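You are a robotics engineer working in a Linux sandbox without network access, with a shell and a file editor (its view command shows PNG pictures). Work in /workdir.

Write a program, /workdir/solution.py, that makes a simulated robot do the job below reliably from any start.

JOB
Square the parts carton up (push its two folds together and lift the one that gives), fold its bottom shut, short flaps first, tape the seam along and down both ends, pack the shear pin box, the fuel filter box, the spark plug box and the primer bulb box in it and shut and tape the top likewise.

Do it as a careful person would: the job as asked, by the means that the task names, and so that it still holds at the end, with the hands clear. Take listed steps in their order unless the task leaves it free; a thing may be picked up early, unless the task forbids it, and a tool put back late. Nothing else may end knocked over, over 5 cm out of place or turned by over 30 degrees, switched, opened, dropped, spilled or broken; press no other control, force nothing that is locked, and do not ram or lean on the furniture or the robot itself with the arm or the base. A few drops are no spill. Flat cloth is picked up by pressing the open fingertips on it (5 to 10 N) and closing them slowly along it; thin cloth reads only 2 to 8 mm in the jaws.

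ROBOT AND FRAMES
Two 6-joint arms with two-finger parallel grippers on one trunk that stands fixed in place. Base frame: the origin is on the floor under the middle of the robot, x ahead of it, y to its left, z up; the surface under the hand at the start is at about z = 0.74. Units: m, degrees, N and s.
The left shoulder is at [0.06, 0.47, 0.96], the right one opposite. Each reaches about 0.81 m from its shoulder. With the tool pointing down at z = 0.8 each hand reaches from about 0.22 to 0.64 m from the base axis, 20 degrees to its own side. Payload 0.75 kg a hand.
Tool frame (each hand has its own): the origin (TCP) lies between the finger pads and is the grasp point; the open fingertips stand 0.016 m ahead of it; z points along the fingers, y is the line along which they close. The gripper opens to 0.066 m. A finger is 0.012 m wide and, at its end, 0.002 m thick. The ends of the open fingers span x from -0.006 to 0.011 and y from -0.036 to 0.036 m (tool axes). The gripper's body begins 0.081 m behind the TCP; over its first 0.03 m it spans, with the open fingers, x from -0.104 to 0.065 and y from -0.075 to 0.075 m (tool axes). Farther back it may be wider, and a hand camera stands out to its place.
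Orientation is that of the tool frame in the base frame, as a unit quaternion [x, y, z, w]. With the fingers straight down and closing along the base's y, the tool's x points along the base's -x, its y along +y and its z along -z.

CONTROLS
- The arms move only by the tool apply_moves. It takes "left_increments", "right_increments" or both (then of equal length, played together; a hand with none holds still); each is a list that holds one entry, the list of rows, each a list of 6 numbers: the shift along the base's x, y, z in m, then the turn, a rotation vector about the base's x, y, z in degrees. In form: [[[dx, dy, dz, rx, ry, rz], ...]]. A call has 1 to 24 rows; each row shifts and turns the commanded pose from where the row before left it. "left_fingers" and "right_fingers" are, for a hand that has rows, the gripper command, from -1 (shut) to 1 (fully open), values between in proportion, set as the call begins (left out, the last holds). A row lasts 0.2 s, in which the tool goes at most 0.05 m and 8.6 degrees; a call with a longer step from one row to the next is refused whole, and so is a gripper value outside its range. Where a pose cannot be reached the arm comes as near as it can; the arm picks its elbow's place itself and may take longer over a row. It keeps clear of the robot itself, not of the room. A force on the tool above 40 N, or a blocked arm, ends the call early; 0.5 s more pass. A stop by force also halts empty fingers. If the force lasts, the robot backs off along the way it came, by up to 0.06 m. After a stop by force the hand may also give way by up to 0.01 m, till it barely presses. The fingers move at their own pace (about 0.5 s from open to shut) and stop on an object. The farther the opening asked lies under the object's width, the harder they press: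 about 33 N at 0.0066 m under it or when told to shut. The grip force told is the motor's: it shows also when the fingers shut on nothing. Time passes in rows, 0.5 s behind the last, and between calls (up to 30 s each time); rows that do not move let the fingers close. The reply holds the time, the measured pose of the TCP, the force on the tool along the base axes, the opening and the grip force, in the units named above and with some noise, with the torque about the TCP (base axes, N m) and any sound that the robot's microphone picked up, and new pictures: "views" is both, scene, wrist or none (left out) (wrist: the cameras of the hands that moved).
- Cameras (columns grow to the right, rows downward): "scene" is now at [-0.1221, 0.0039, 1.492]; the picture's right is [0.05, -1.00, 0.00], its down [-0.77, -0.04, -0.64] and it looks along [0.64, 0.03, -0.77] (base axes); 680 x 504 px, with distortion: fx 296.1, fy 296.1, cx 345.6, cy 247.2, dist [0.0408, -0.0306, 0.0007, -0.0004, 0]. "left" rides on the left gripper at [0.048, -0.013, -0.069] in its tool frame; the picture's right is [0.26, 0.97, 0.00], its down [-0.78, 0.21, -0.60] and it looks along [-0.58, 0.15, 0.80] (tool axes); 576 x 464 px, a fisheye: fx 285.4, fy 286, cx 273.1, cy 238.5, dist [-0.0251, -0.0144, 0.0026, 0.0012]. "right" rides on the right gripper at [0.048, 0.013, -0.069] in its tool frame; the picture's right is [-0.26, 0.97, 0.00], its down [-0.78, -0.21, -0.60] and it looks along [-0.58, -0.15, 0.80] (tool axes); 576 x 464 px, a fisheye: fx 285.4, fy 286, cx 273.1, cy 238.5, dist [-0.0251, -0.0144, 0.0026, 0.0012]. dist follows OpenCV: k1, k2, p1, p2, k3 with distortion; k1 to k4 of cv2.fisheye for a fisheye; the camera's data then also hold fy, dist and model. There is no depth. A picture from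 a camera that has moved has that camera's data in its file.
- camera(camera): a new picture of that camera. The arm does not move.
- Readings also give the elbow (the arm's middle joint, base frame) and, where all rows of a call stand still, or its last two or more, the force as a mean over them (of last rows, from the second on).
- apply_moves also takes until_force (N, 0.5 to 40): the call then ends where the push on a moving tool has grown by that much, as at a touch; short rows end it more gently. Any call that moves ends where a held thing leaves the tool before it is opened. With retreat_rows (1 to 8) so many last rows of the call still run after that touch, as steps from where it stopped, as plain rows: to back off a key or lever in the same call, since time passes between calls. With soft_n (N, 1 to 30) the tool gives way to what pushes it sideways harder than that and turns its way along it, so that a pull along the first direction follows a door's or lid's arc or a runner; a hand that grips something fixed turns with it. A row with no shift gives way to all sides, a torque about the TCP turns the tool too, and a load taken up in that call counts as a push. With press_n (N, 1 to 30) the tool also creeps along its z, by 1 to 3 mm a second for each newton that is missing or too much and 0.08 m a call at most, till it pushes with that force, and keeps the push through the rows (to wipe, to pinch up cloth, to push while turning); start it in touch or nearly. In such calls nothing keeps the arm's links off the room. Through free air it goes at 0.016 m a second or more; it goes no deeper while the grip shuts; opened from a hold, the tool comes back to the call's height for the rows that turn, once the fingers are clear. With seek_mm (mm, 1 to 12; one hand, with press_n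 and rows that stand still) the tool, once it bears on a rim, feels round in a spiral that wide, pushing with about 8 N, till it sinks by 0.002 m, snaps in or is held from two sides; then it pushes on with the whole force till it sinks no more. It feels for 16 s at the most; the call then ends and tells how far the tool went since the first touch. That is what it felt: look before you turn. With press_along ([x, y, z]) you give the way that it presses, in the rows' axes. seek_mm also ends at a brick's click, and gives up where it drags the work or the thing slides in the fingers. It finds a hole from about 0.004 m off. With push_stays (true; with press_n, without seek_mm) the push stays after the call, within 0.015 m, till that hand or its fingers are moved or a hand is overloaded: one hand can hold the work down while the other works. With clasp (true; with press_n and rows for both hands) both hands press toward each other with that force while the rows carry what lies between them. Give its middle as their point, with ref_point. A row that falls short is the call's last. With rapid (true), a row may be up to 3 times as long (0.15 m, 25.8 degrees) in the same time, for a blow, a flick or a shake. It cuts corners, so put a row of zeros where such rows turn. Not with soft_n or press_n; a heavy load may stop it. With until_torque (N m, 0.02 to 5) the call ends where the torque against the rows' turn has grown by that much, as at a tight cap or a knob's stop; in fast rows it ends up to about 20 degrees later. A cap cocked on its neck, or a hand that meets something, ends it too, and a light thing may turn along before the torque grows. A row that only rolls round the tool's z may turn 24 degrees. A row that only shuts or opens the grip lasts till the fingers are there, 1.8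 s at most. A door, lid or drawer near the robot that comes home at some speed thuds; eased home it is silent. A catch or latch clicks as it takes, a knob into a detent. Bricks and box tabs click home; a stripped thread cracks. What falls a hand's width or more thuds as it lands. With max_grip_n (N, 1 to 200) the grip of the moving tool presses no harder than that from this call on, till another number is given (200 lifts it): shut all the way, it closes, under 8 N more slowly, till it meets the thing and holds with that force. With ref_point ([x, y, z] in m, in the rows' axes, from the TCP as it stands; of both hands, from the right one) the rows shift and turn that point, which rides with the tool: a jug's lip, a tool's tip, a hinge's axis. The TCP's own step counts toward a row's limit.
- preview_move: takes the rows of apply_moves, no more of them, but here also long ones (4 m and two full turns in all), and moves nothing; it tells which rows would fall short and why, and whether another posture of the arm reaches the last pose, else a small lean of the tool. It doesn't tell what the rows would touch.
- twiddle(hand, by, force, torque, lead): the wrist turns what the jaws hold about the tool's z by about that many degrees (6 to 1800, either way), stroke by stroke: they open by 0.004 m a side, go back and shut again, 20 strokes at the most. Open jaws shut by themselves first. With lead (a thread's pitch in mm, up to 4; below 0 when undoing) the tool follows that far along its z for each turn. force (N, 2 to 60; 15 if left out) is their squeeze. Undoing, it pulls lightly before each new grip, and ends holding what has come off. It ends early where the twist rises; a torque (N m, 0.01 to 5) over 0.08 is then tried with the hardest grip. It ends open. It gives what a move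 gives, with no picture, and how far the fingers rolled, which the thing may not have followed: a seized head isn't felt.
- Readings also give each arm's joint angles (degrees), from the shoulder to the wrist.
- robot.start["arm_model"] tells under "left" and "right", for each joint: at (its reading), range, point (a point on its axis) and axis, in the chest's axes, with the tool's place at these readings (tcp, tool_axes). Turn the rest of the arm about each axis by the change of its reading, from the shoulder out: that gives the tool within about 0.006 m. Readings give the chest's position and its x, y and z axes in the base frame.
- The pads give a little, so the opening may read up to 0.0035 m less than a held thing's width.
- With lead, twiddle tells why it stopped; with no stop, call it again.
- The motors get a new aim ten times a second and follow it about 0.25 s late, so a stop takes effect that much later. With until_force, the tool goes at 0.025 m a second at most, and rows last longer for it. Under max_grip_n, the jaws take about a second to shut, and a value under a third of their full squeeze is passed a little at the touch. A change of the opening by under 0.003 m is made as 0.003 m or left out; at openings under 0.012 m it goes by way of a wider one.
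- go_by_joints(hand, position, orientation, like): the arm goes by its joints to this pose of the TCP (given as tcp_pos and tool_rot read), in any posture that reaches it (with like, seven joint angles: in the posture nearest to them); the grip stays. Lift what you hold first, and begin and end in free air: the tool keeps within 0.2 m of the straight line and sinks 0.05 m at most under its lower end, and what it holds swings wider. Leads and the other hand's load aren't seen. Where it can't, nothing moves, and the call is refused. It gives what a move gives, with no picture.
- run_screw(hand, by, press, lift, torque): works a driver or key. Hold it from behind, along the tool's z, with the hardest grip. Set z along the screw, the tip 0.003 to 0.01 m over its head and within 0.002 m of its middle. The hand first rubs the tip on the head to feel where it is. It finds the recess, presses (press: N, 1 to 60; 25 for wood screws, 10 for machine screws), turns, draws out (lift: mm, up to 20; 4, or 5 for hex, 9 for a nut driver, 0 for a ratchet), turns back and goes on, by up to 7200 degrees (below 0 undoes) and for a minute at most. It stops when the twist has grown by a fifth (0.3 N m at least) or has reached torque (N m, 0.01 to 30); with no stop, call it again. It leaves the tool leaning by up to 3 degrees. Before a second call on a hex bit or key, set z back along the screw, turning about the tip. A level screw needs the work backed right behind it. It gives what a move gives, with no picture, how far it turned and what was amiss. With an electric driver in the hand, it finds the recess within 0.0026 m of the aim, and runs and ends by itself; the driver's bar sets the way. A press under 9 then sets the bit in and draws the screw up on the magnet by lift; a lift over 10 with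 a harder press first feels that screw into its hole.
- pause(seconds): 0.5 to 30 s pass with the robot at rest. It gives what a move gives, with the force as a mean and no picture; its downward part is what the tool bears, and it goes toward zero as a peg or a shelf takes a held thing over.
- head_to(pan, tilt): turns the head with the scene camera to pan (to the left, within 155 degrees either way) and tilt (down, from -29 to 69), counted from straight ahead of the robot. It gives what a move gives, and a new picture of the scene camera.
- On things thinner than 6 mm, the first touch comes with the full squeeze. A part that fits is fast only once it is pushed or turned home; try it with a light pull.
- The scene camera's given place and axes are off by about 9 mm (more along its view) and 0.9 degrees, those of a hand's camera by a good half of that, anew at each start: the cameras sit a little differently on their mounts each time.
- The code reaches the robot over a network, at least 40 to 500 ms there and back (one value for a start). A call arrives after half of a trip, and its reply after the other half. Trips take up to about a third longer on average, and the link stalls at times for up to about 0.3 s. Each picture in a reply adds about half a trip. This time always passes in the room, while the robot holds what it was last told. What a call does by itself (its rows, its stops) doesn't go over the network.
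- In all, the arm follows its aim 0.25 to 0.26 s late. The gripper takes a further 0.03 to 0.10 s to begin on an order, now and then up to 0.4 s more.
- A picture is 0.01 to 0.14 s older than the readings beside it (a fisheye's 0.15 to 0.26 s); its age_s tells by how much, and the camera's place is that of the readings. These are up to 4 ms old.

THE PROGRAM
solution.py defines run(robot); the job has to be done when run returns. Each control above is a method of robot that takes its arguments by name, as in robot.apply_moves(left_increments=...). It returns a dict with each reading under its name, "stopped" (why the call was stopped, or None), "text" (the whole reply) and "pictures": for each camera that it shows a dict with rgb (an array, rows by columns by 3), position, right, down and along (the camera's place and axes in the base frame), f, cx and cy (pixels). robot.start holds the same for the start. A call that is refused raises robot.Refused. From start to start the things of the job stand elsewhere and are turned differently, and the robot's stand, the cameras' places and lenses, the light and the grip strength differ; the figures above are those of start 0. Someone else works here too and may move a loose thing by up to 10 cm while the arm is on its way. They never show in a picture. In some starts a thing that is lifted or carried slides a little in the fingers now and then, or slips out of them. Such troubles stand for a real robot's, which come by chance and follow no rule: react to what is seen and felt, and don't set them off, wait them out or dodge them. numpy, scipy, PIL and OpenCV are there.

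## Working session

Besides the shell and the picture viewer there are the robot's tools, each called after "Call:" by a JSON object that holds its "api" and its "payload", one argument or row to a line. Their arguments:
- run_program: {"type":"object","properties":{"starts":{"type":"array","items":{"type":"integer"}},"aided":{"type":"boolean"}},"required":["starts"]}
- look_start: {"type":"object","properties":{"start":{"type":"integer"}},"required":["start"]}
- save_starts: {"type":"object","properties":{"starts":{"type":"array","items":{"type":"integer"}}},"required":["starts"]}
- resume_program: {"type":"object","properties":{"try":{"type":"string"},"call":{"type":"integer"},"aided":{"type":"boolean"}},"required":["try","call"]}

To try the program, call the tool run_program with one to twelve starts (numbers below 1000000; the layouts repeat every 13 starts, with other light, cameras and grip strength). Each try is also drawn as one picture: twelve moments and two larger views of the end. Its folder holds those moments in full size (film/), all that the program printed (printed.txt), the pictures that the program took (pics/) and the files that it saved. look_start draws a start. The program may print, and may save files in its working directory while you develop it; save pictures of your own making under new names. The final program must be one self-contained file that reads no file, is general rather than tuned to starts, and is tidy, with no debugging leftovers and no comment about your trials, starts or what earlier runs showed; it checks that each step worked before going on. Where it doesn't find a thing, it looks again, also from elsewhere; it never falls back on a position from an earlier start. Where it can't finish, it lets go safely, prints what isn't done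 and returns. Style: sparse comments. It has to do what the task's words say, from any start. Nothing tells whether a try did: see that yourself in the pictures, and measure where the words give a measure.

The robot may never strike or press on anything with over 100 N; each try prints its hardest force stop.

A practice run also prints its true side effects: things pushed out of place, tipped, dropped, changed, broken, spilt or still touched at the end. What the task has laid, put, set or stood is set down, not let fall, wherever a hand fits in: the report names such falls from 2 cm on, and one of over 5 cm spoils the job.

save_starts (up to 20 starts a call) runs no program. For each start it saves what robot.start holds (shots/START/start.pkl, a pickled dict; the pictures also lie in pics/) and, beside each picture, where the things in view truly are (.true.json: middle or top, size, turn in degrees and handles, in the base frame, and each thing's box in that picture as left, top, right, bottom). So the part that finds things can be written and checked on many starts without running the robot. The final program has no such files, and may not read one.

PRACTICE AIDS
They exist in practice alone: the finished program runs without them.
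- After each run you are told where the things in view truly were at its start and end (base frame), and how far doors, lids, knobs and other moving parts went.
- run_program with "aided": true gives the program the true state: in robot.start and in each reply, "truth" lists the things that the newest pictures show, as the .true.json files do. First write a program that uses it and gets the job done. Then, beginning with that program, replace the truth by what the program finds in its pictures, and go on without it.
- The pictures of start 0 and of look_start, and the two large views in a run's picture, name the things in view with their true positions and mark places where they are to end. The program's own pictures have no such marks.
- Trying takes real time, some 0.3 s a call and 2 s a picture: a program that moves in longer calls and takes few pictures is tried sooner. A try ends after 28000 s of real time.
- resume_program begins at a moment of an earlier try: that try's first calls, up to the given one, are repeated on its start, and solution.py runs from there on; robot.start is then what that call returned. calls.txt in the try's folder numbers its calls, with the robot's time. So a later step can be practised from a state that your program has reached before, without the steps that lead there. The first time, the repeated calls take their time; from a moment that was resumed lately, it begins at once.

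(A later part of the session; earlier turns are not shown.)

View /workdir/tmp/m.png

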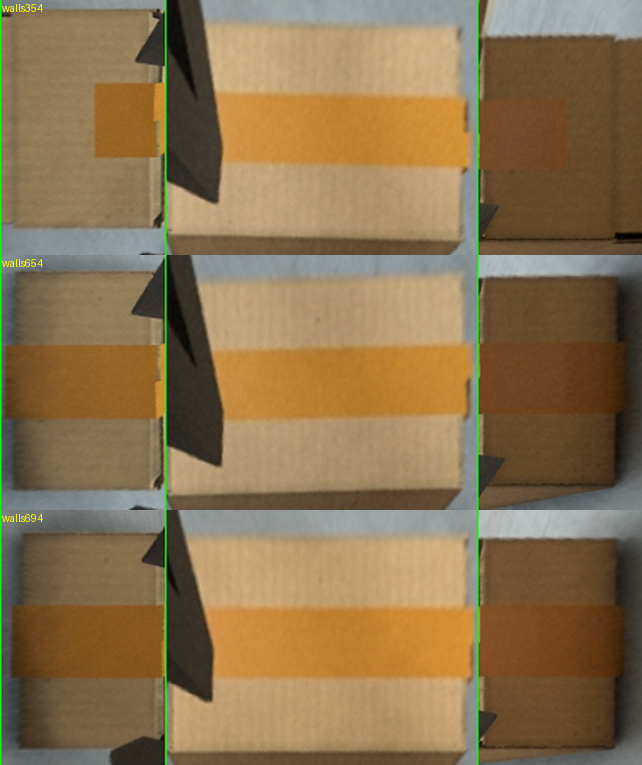

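```bash
cd /workdir; wc -l dev/*.py | tail -50; cat dev/core.py
```

```text
    10 dev/e7.py
    23 dev/e8.py
    39 dev/e9.py
     4 dev/ed.py
    22 dev/exp_cal.py
    33 dev/fit1.py
    25 dev/fit2.py
    14 dev/fit3.py
    27 dev/fit4.py
   307 dev/job.py
    82 dev/kin.py
   289 dev/plan.py
   429 dev/see.py
     8 dev/t1.py
    15 dev/t10.py
    13 dev/t11.py
    14 dev/t12.py
    16 dev/t13.py
     5 dev/t14.py
    14 dev/t15.py
    22 dev/t16.py
     6 dev/t17.py
    16 dev/t18.py
    28 dev/t19.py
    23 dev/t2.py
    16 dev/t20.py
    10 dev/t21.py
    22 dev/t22.py
    14 dev/t23.py
    22 dev/t24.py
    10 dev/t25.py
     5 dev/t26.py
    20 dev/t27.py
     7 dev/t28.py
    17 dev/t29.py
    17 dev/t3.py
     4 dev/t30.py
    15 dev/t31.py
    14 dev/t32.py
    15 dev/t4.py
    27 dev/t5.py
    13 dev/t6.py
     8 dev/t7.py
     3 dev/t8.py
    24 dev/t9.py
    16 dev/unfold.py
   605 dev/work.py
    19 dev/x1.py
     1 dev/x2.py
  3971 total
import cv2
import numpy as np
from scipy.optimize import least_squares
from scipy.spatial.transform import Rotation

# ---------------------------------------------------------------- geometry

X, Y, Z = np.eye(3)
HANDS = ('left', 'right')
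SIDE = {'left': 1, 'right': -1}


class Failed(Exception):
    pass


class Stopped(Failed):
    pass


def vec(*v):
    return np.array(v, float)


def norm(v):
    return np.linalg.norm(v, axis=-1)


def unit(v):
    v = np.asarray(v, float)
    return v / norm(v)[..., None]


def skew(v):
    return np.cross(np.eye(3), np.asarray(v)[..., None, :])


def rot(axis, deg):
    return cv2.Rodrigues(axis * np.radians(deg))[0]


def turn(v):
    return rot(v, 1)


def turn_of(R):
    return np.degrees(Rotation.from_matrix(R).as_rotvec())


def wrap(a, period=360):
    return (a + period / 2) % period - period / 2


def heading(v):
    return np.degrees(np.arctan2(v[1], v[0]))


def cosd(a):
    return np.cos(np.radians(a))


def sind(a):
    return np.sin(np.radians(a))


def frame(z, x):
    z = unit(z)
    x = unit(x - z * (x @ z))
    return np.column_stack([x, np.cross(z, x), z])


DOWN = frame(-Z, -X)


def aim(head, tilt=0, roll=0):
    """Tool tilted from straight down toward a heading, then rolled about its own axis."""
    return rot(Z, head) @ rot(Y, -tilt) @ DOWN @ rot(Z, roll)


# ---------------------------------------------------------------- arm model

UPPER, BEND, FORE, HAND = np.hypot(.3, .06), np.degrees(np.arctan2(.06, .3)), .3, .1997
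LEVEL = frame(X, -Z)
LIMITS = np.array([[-175, 175], [-104, 70], [2, 178], [-175, 175], [-105, 126], [-175, 175.]])


def shoulder(hand):
    return vec(.06, .47 * SIDE[hand], .96)


def chain(hand, q):
    """Tool pose, and the axis and a point of every joint."""
    s, top = SIDE[hand], shoulder(hand)
    waist = rot(Z, -s * q[0])
    elbow = top + waist @ rot(Y, q[1] + BEND)[:, 2] * UPPER
    fore = waist @ rot(Y, q[1] + q[2] - 90)
    wrist = elbow + fore[:, 0] * FORE
    rolled = fore @ rot(X, -s * q[3])
    R = rolled @ rot(Y, q[4]) @ rot(X, -s * q[5]) @ LEVEL
    axes = np.array([-s * Z, waist[:, 1], waist[:, 1], -s * fore[:, 0], rolled[:, 1], -s * R[:, 2]])
    return wrist + R[:, 2] * HAND, R, axes, np.array([top, top, elbow, wrist, wrist, wrist])


def forward(hand, q):
    return chain(hand, q)[:2]


def other_wrist(q):
    return q * (1, 1, 1, 1, -1, 1) + (0, 0, 0, 180, 0, 180)


def inverse(hand, p, R, near=None):
    """Joint angles nearest to `near` (wrist bent down without it), or None beyond the arm's length."""
    s, w = SIDE[hand], p - R[:, 2] * HAND - shoulder(hand)
    d = norm(w)
    if not .05 < d < UPPER + FORE - 1e-4:
        return None
    q1 = -s * heading(w)
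    q2 = np.degrees(np.arctan2(np.hypot(w[0], w[1]), w[2])
                    - np.arccos((UPPER ** 2 + d * d - FORE ** 2) / (2 * UPPER * d))) - BEND
    q3 = 180 - np.degrees(np.arccos((UPPER ** 2 + FORE ** 2 - d * d) / (2 * UPPER * FORE))) + BEND
    M = (rot(Z, -s * q1) @ rot(Y, q2 + q3 - 90)).T @ R @ LEVEL.T
    q = vec(q1, q2, q3, -s * np.degrees(np.arctan2(M[1, 0], -M[2, 0])),
            np.degrees(np.arccos(np.clip(M[0, 0], -1, 1))), -s * np.degrees(np.arctan2(M[0, 1], M[0, 2])))
    if near is None:
        return q
    return min((near + wrap(a - near) for a in (q, other_wrist(q))), key=lambda a: norm(a - near))


def margin(q):
    return -99 if q is None else min((q - LIMITS[:, 0]).min(), (LIMITS[:, 1] - q).min())
< truncated lines 239-276 >
...ve = (axes * (np.cross(p - at, w[:3]) + w[3:])).sum(1) / STIFFNESS
        return forward(self.hand, q - self.offset - trail(self.hand, q, way) + self.bias + give)


def reading(reply, hand):
    return (np.array(reply[hand + '_tcp_pos']), Rotation.from_quat(reply[hand + '_tool_rot']).as_matrix(),
            np.delete(reply[hand + '_joint angles'], 2))


def corrected(hand, p, R, q, offset):
    (p0, R0), (p1, R1) = forward(hand, q), forward(hand, q + offset)
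    return p + p1 - p0, R1 @ R0.T @ R


class View:
    """A hand camera's picture with its calibrated place."""

    def __init__(self, hand, picture, reply):
        self.hand, self.rgb = hand, picture['rgb']
        self.f, self.c = vec(picture['f'], picture.get('fy', picture['f'])), vec(picture['cx'], picture['cy'])
        self.dist = np.array(picture['dist'], float)
        self.read = reading(reply, hand)
        self.width = reply[hand + '_gripper_width']
        axes = np.column_stack([picture[k] for k in ('right', 'down', 'along')])
        p, R, _ = self.read
        self.seat = R.T @ (picture['position'] - p), R.T @ Rotation.from_matrix(axes).as_matrix()
        self.place(np.zeros(6), np.zeros(6))

    def place(self, offset, mount):
        p, R = self.tool = corrected(self.hand, *self.read, offset)
        self.p = p + R @ (self.seat[0] + mount[:3])
        self.R = R @ turn(mount[3:]) @ self.seat[1]
        return self

    def bend(self, t):
        return 1 + np.polyval(np.r_[self.dist[::-1], 0], t * t)

    def project(self, points):
        c = (points - self.p) @ self.R
        r = norm(c[..., :2]) + 1e-12
        t = np.minimum(np.arctan2(r, c[..., 2]), 1.5)
        return c[..., :2] * (t * self.bend(t) / r)[..., None] * self.f + self.c

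    def bearing(self, pixels):
        m = (pixels - self.c) / self.f
        r = t = norm(m) + 1e-12
        for _ in range(6):
            t = r / self.bend(t)
        return np.concatenate([m * (np.sin(t) / r)[..., None], np.cos(t)[..., None]], -1)

    def on_level(self, pixels, z):
        ray = self.bearing(pixels) @ self.R.T
        return self.p + ray * ((z - self.p[2]) / ray[..., 2])[..., None]


class Robot:
    """Moves the hands through true poses, making up for joint offsets, sag and friction."""

    def __init__(self, robot):
        self.api, self.reply, self.heard = robot, robot.start, []
        self.arm = {h: Arm(h) for h in HANDS}
        for h in HANDS:
            self.resync(h)

    def call(self, name, **args):
        try:
            self.reply = getattr(self.api, name)(**args)
        except self.api.Refused as refusal:
            raise Failed(str(refusal))
        self.heard += [line for line in self.reply['text'].splitlines() if line.startswith('heard')]
        return self.reply

    def listen(self):
        """A test of whether a sound has been heard from now on."""
        start = len(self.heard)
        return lambda sound: any(sound in line for line in self.heard[start:])

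    def joints(self, hand):
        return reading(self.reply, hand)[2] + self.arm[hand].offset

    def pose(self, hand):
        return corrected(hand, *reading(self.reply, hand), self.arm[hand].offset)

    def goal(self, hand):
        return forward(hand, self.arm[hand].q)

    def width(self, hand):
        return self.reply[hand + '_gripper_width']

    def resync(self, hand):
        arm = self.arm[hand]
        arm.q, arm.way, arm.bias, arm.push = self.joints(hand), FREE, FREE, FREE
        arm.sent = arm.command(arm.q, 0)

    def anchor(self, hand, q):
        """Go by joints, which also makes the controller's aim known exactly."""
        arm = self.arm[hand]
        arm.q, arm.way, arm.bias, arm.push = q, FREE, FREE, FREE
        p, R = arm.command(q, 0)
        self.call('go_by_joints', hand=hand, position=p.tolist(),
                  orientation=Rotation.from_matrix(R).as_quat().tolist(), like=np.insert(q, 2, 0).tolist())
        arm.sent = p, R
        self.mind_stop(hand)

    def mind_stop(self, *hands):
        trouble = self.reply['stopped'] or 'out of reach' in self.reply['text'] and 'an arm has fallen short of its path'
        if trouble:
            for h in hands:
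                self.resync(h)
            raise Stopped(trouble)

    def play(self, tracks, fingers=None, hold=2, **extra):
        """Run joint tracks of equal length together."""
        aims = {}
        for h, track in tracks.items():
            arm, aims[h] = self.arm[h], []
            for stop in track:
                q, arm.push = stop[:6], stop[6:] if len(stop) > 6 else FREE
                arm.way = np.clip(arm.way + (q - arm.q) / .15, -1, 1)
                arm.q = q
                aims[h].append(arm.command(q, arm.way))
            aims[h] += aims[h][-1:] * (hold - 1) + [arm.command(arm.q, 0)] * (hold > 0)
        rows = {h: [] for h in tracks}
        for step in zip(*aims.values()):
            moves = {}
            for h, (p, R) in zip(aims, step):
                arm = self.arm[h]
                moves[h] = np.r_[p - arm.sent[0], turn_of(R @ arm.sent[1].T)]
                arm.sent = p, R
            n = 1 + int(max(max(norm(m[:3]) / .049, norm(m[3:]) / 8.5) for m in moves.values()))
            for h in rows:
                rows[h] += [(moves[h] / n).tolist()] * n
        grips = {h + '_fingers': float(v) for h, v in (fingers or {}).items()}
        for i in range(0, len(rows[h]), 24):
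            self.call('apply_moves', **{h + '_increments': [r[i:i + 24]] for h, r in rows.items()}, **grips, **extra)
            self.mind_stop(*tracks)

    def trace(self, paths, step=.02, spin=6):
        """Joint tracks along straight lines through each hand's poses, which may carry a push."""
        q, push = {h: self.arm[h].q for h in paths}, {h: self.arm[h].push for h in paths}
        tracks = {h: [] for h in paths}
        for poses in zip(*paths.values()):
            legs = {}
            for h, (p, R, *rest) in zip(paths, poses):
                p0, R0 = forward(h, q[h])
                legs[h] = p0, R0, p - p0, turn_of(R @ R0.T), (rest[0] if rest else FREE) - push[h]
            n = 1 + int(max(max(norm(d) / step, norm(w) / spin, norm(f[:3]) / 3)
                            for _, _, d, w, f in legs.values()) - 1e-6)
            for h, (p0, R0, d, w, f) in legs.items():
                for t in np.arange(1, n + 1) / n:
                    q[h], push[h] = inverse(h, p0 + t * d, turn(t * w) @ R0, q[h]), push[h] + f / n
                    if margin(q[h]) < 0:
                        raise Failed(f'the {h} hand does not reach {np.round(p0 + t * d, 3)}')
                    tracks[h].append(np.r_[q[h], push[h]])
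        return tracks

    def follow(self, paths, step=.02, spin=6, **extra):
        self.play(self.trace(paths, step, spin), **extra)

    def move(self, hand, p=None, R=None, push=FREE, grip=None, **extra):
        p0, R0 = self.goal(hand)
        pose = p0 if p is None else p, R0 if R is None else R, push
        self.follow({hand: [pose]}, fingers=None if grip is None else {hand: grip}, **extra)

    def shift(self, hand, by, **extra):
        self.move(hand, self.goal(hand)[0] + by, **extra)

    def between(self, start, goal):
        """Tracks that run straight in joint space."""
        n = 1 + int(max((np.abs(q - start[h]) / vec(4, 4, 5, 7, 7, 8)).max() for h, q in goal.items()))
        return {h: np.linspace(start[h], q, n + 1)[1:] for h, q in goal.items()}

    def settle(self, *hands, within=.001):
        """Trim the command till hands that hang free are where they should be."""
        for _ in range(3):
            off = [h for h in hands if norm(self.pose(h)[0] - self.goal(h)[0]) > within]
            if not off:
                return
            for h in off:
                arm = self.arm[h]
                miss = inverse(h, *self.goal(h), arm.q) - inverse(h, *self.pose(h), arm.q)
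                arm.way = np.clip(miss / .1, -1, 1)
                arm.bias = np.clip(arm.bias + .6 * miss, -3, 3)
            self.play({h: [self.arm[h].q] for h in off}, hold=3)

    def look(self, *hands):
        reply = self.call('pause', seconds=.5)
        return [View(h, self.api.camera(camera=h)['pictures'][h], reply).place(self.arm[h].offset, self.arm[h].mount)
                for h in hands]


# ---------------------------------------------------------------- calibration

SURVEY = [(.27, .45, 1.08, -10, -10, 0), (.26, .40, 1.08, 80, 55, 130), (.35, .16, 1.04, 80, 60, 100),
          (.40, .35, 1.12, 40, 55, -150), (.38, .15, 1.06, -30, -20, 20), (.30, .20, 1.12, 40, -10, 30),
          (.25, .29, 1.12, -10, 65, -150), (.32, .17, 1.03, -30, 60, 140), (.40, .17, 1.05, -20, -20, -110),
          (.40, .32, 1.06, 35, -20, 0)]


def survey_joints(hand, x, y, z, head, tilt, roll):
    s = SIDE[hand]
    return inverse(hand, vec(x, s * y, z), aim(-s * head, tilt, -s * roll))


def survey(bot):
    views = []
    for k, stop in enumerate(SURVEY):
        targets = {h: survey_joints(h, *stop) for h in HANDS}
        if k == 0:
            for h in HANDS:
                p, R = bot.goal(h)
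                bot.move(h, vec(p[0], p[1], 1.08), grip=1, step=.04, hold=0)
                bot.anchor(h, targets[h])
        else:
            bot.play(bot.between({h: bot.arm[h].q for h in HANDS}, targets))
        views += bot.look(*HANDS)
    return views


def clear_pixels(views):
    """Where pictures taken with open fingers show the room, not the fingers or the lens rim."""
    bright = np.array([cv2.GaussianBlur(v.rgb.max(2), (0, 0), 1) for v in views])
    level = np.median(bright, 0)
    return level > .5 * np.percentile(level, 80)


def feature_tracks(views, features, tolerance):
    parent = {}

    def root(a):
        while parent.setdefault(a, a) != a:
            parent[a] = a = parent[parent[a]]
        return a

    for i, (rays, marks) in enumerate(features):
        for j, (rays2, marks2) in enumerate(features[:i]):
            alike = marks @ marks2.T
            best = alike.argmax(1)
            gap = 1 - np.partition(alike, -2, 1)[:, -2:]
            a = np.flatnonzero((alike.argmax(0)[best] == np.arange(len(best))) & (gap[:, 1] < .58 * gap[:, 0]))
            n = np.cross(unit(views[j].p - views[i].p), rays[a] @ views[i].R.T)
            a = a[np.abs((n * (rays2[best[a]] @ views[j].R.T)).sum(1)) < tolerance * np.maximum(norm(n), .2)]
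            if tolerance > .02 and len(a) > 10:
                flat = [r[:, :2] / r[:, 2:] for r in (rays[a], rays2[best[a]])]
                keep = cv2.findEssentialMat(*flat, np.eye(3), cv2.RANSAC, .999, .005)[1]
                a = a[keep[:, 0] > 0] if keep is not None else a[:0]
            if len(a) > 8:
                for k in a:
                    first = root((i, k))
                    parent[first] = root((j, best[k]))
    groups = {}
    for a in list(parent):
        groups.setdefault(root(a), []).append(a)
    groups = [g for g in groups.values() if len(g) > 2 and len({i for i, _ in g}) == len(g)]
    seen = [(i, n, features[i][0][k]) for n, g in enumerate(groups) for i, k in g]
    if len(groups) < 60:
        raise Failed('the cameras show too little to calibrate the arms')
    return [np.array(column) for column in zip(*seen)]


def adjust(views, state, cam, point, rays):
    """Bundle adjustment of joint offsets, camera mounts and a small slack of every view."""
    n, m = len(views), point.max() + 1
    sigma = np.r_[([3] * 6 + [.005] * 3 + [.5] * 3) * 2, ([.0005] * 3 + [.07] * 3) * n]

    def total(index, size, values):
        out = np.zeros((size,) + values.shape[1:])
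        np.add.at(out, index, values)
        return out

    points = None
    for k in range(16):
        chain_rule = np.zeros((n, 6, len(state)))
        for i, v in enumerate(views):
            a, own = 12 * HANDS.index(v.hand), slice(24 + 6 * i, 30 + 6 * i)
            v.place(state[a:a + 6], state[a + 6:a + 12] + state[own])
            _, R, axes, at = chain(v.hand, v.read[2] + state[a:a + 6])
            chain_rule[i, :, a:a + 6] = np.radians(np.c_[np.cross(axes, v.p - at), axes].T)
            chain_rule[i, :, a + 6:a + 12] = chain_rule[i, :, own] = np.kron(np.diag([1, np.radians(1)]), R)
        eyes = np.array([v.p for v in views])[cam]
        r = np.einsum('nij,nj->ni', np.array([v.R for v in views])[cam], rays)
        if points is None:
            across = np.eye(3) - r[:, :, None] * r[:, None]
            points = np.linalg.solve(total(point, m, across) + 1e-9 * np.eye(3),
                                     total(point, m, across @ eyes[..., None]))[..., 0]
        far = norm(points[point] - eyes)
        u = (points[point] - eyes) / far[:, None]
        miss = (u - r)[..., None]
        w = ((far > .1) / (1 + (norm(u - r) / max(.002, .04 * .65 ** k)) ** 2) / .002 ** 2)[:, None, None]
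        by_point = (np.eye(3) - u[:, :, None] * u[:, None]) / far[:, None, None]
        by_cam = np.concatenate([-by_point, skew(r)], 2)
        wp, wc = w * by_point.transpose(0, 2, 1), w * by_cam.transpose(0, 2, 1)
        spread = np.linalg.inv(total(point, m, wp @ by_point) + 30 * np.eye(3))
        pull = total(point, m, wp @ miss)[..., 0]
        link = np.zeros((n, 6, m, 3))
        link[cam, :, point] = wc @ by_point
        eased = np.einsum('nimj,mjk->nimk', link, spread).reshape(6 * n, -1)
        link, J = link.reshape(6 * n, -1), chain_rule.reshape(6 * n, -1)
        H = -eased @ link.T
        for i, block in enumerate(total(cam, n, wc @ by_cam)):
            H[6 * i:6 * i + 6, 6 * i:6 * i + 6] += block
        g = total(cam, n, wc @ miss).ravel() - eased @ pull.ravel()
        step = -np.linalg.solve(J.T @ H @ J + np.diag(sigma ** -2), J.T @ g + state / sigma ** 2)
        points = points - np.einsum('mij,mj->mi', spread, pull + (link.T @ J @ step).reshape(m, 3))
        state = state + step
    good = norm(u - r) < .004
    return state, points[np.bincount(point, good) > 2], good.mean()


def calibrate(views):
    """Joint offsets and camera mounts of both arms, and the points seen in the room."""
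    sift = cv2.SIFT_create(1500, contrastThreshold=.02, enable_precise_upscale=True)
    clear = {h: clear_pixels([v for v in views if v.hand == h]) for h in HANDS}
    features = []
    for v in views:
        mask = cv2.erode(clear[v.hand].astype(np.uint8), np.ones((9, 9)))
        spots, marks = sift.detectAndCompute(cv2.cvtColor(v.rgb, cv2.COLOR_RGB2GRAY), mask)
        small = np.array([s.size < 12 for s in spots])
        features.append((v.bearing(np.array([s.pt for s in spots])[small]),
                         np.sqrt(marks / marks.sum(1, keepdims=True))[small]))
    state = np.zeros(24 + 6 * len(views))
    for tolerance in (.2, .007):
        state, points, share = adjust(views, state, *feature_tracks(views, features, tolerance))
    if share < .6:
        raise Failed('the pictures do not agree on the calibration of the arms')
    return state[:24].reshape(2, 2, 6), points
```

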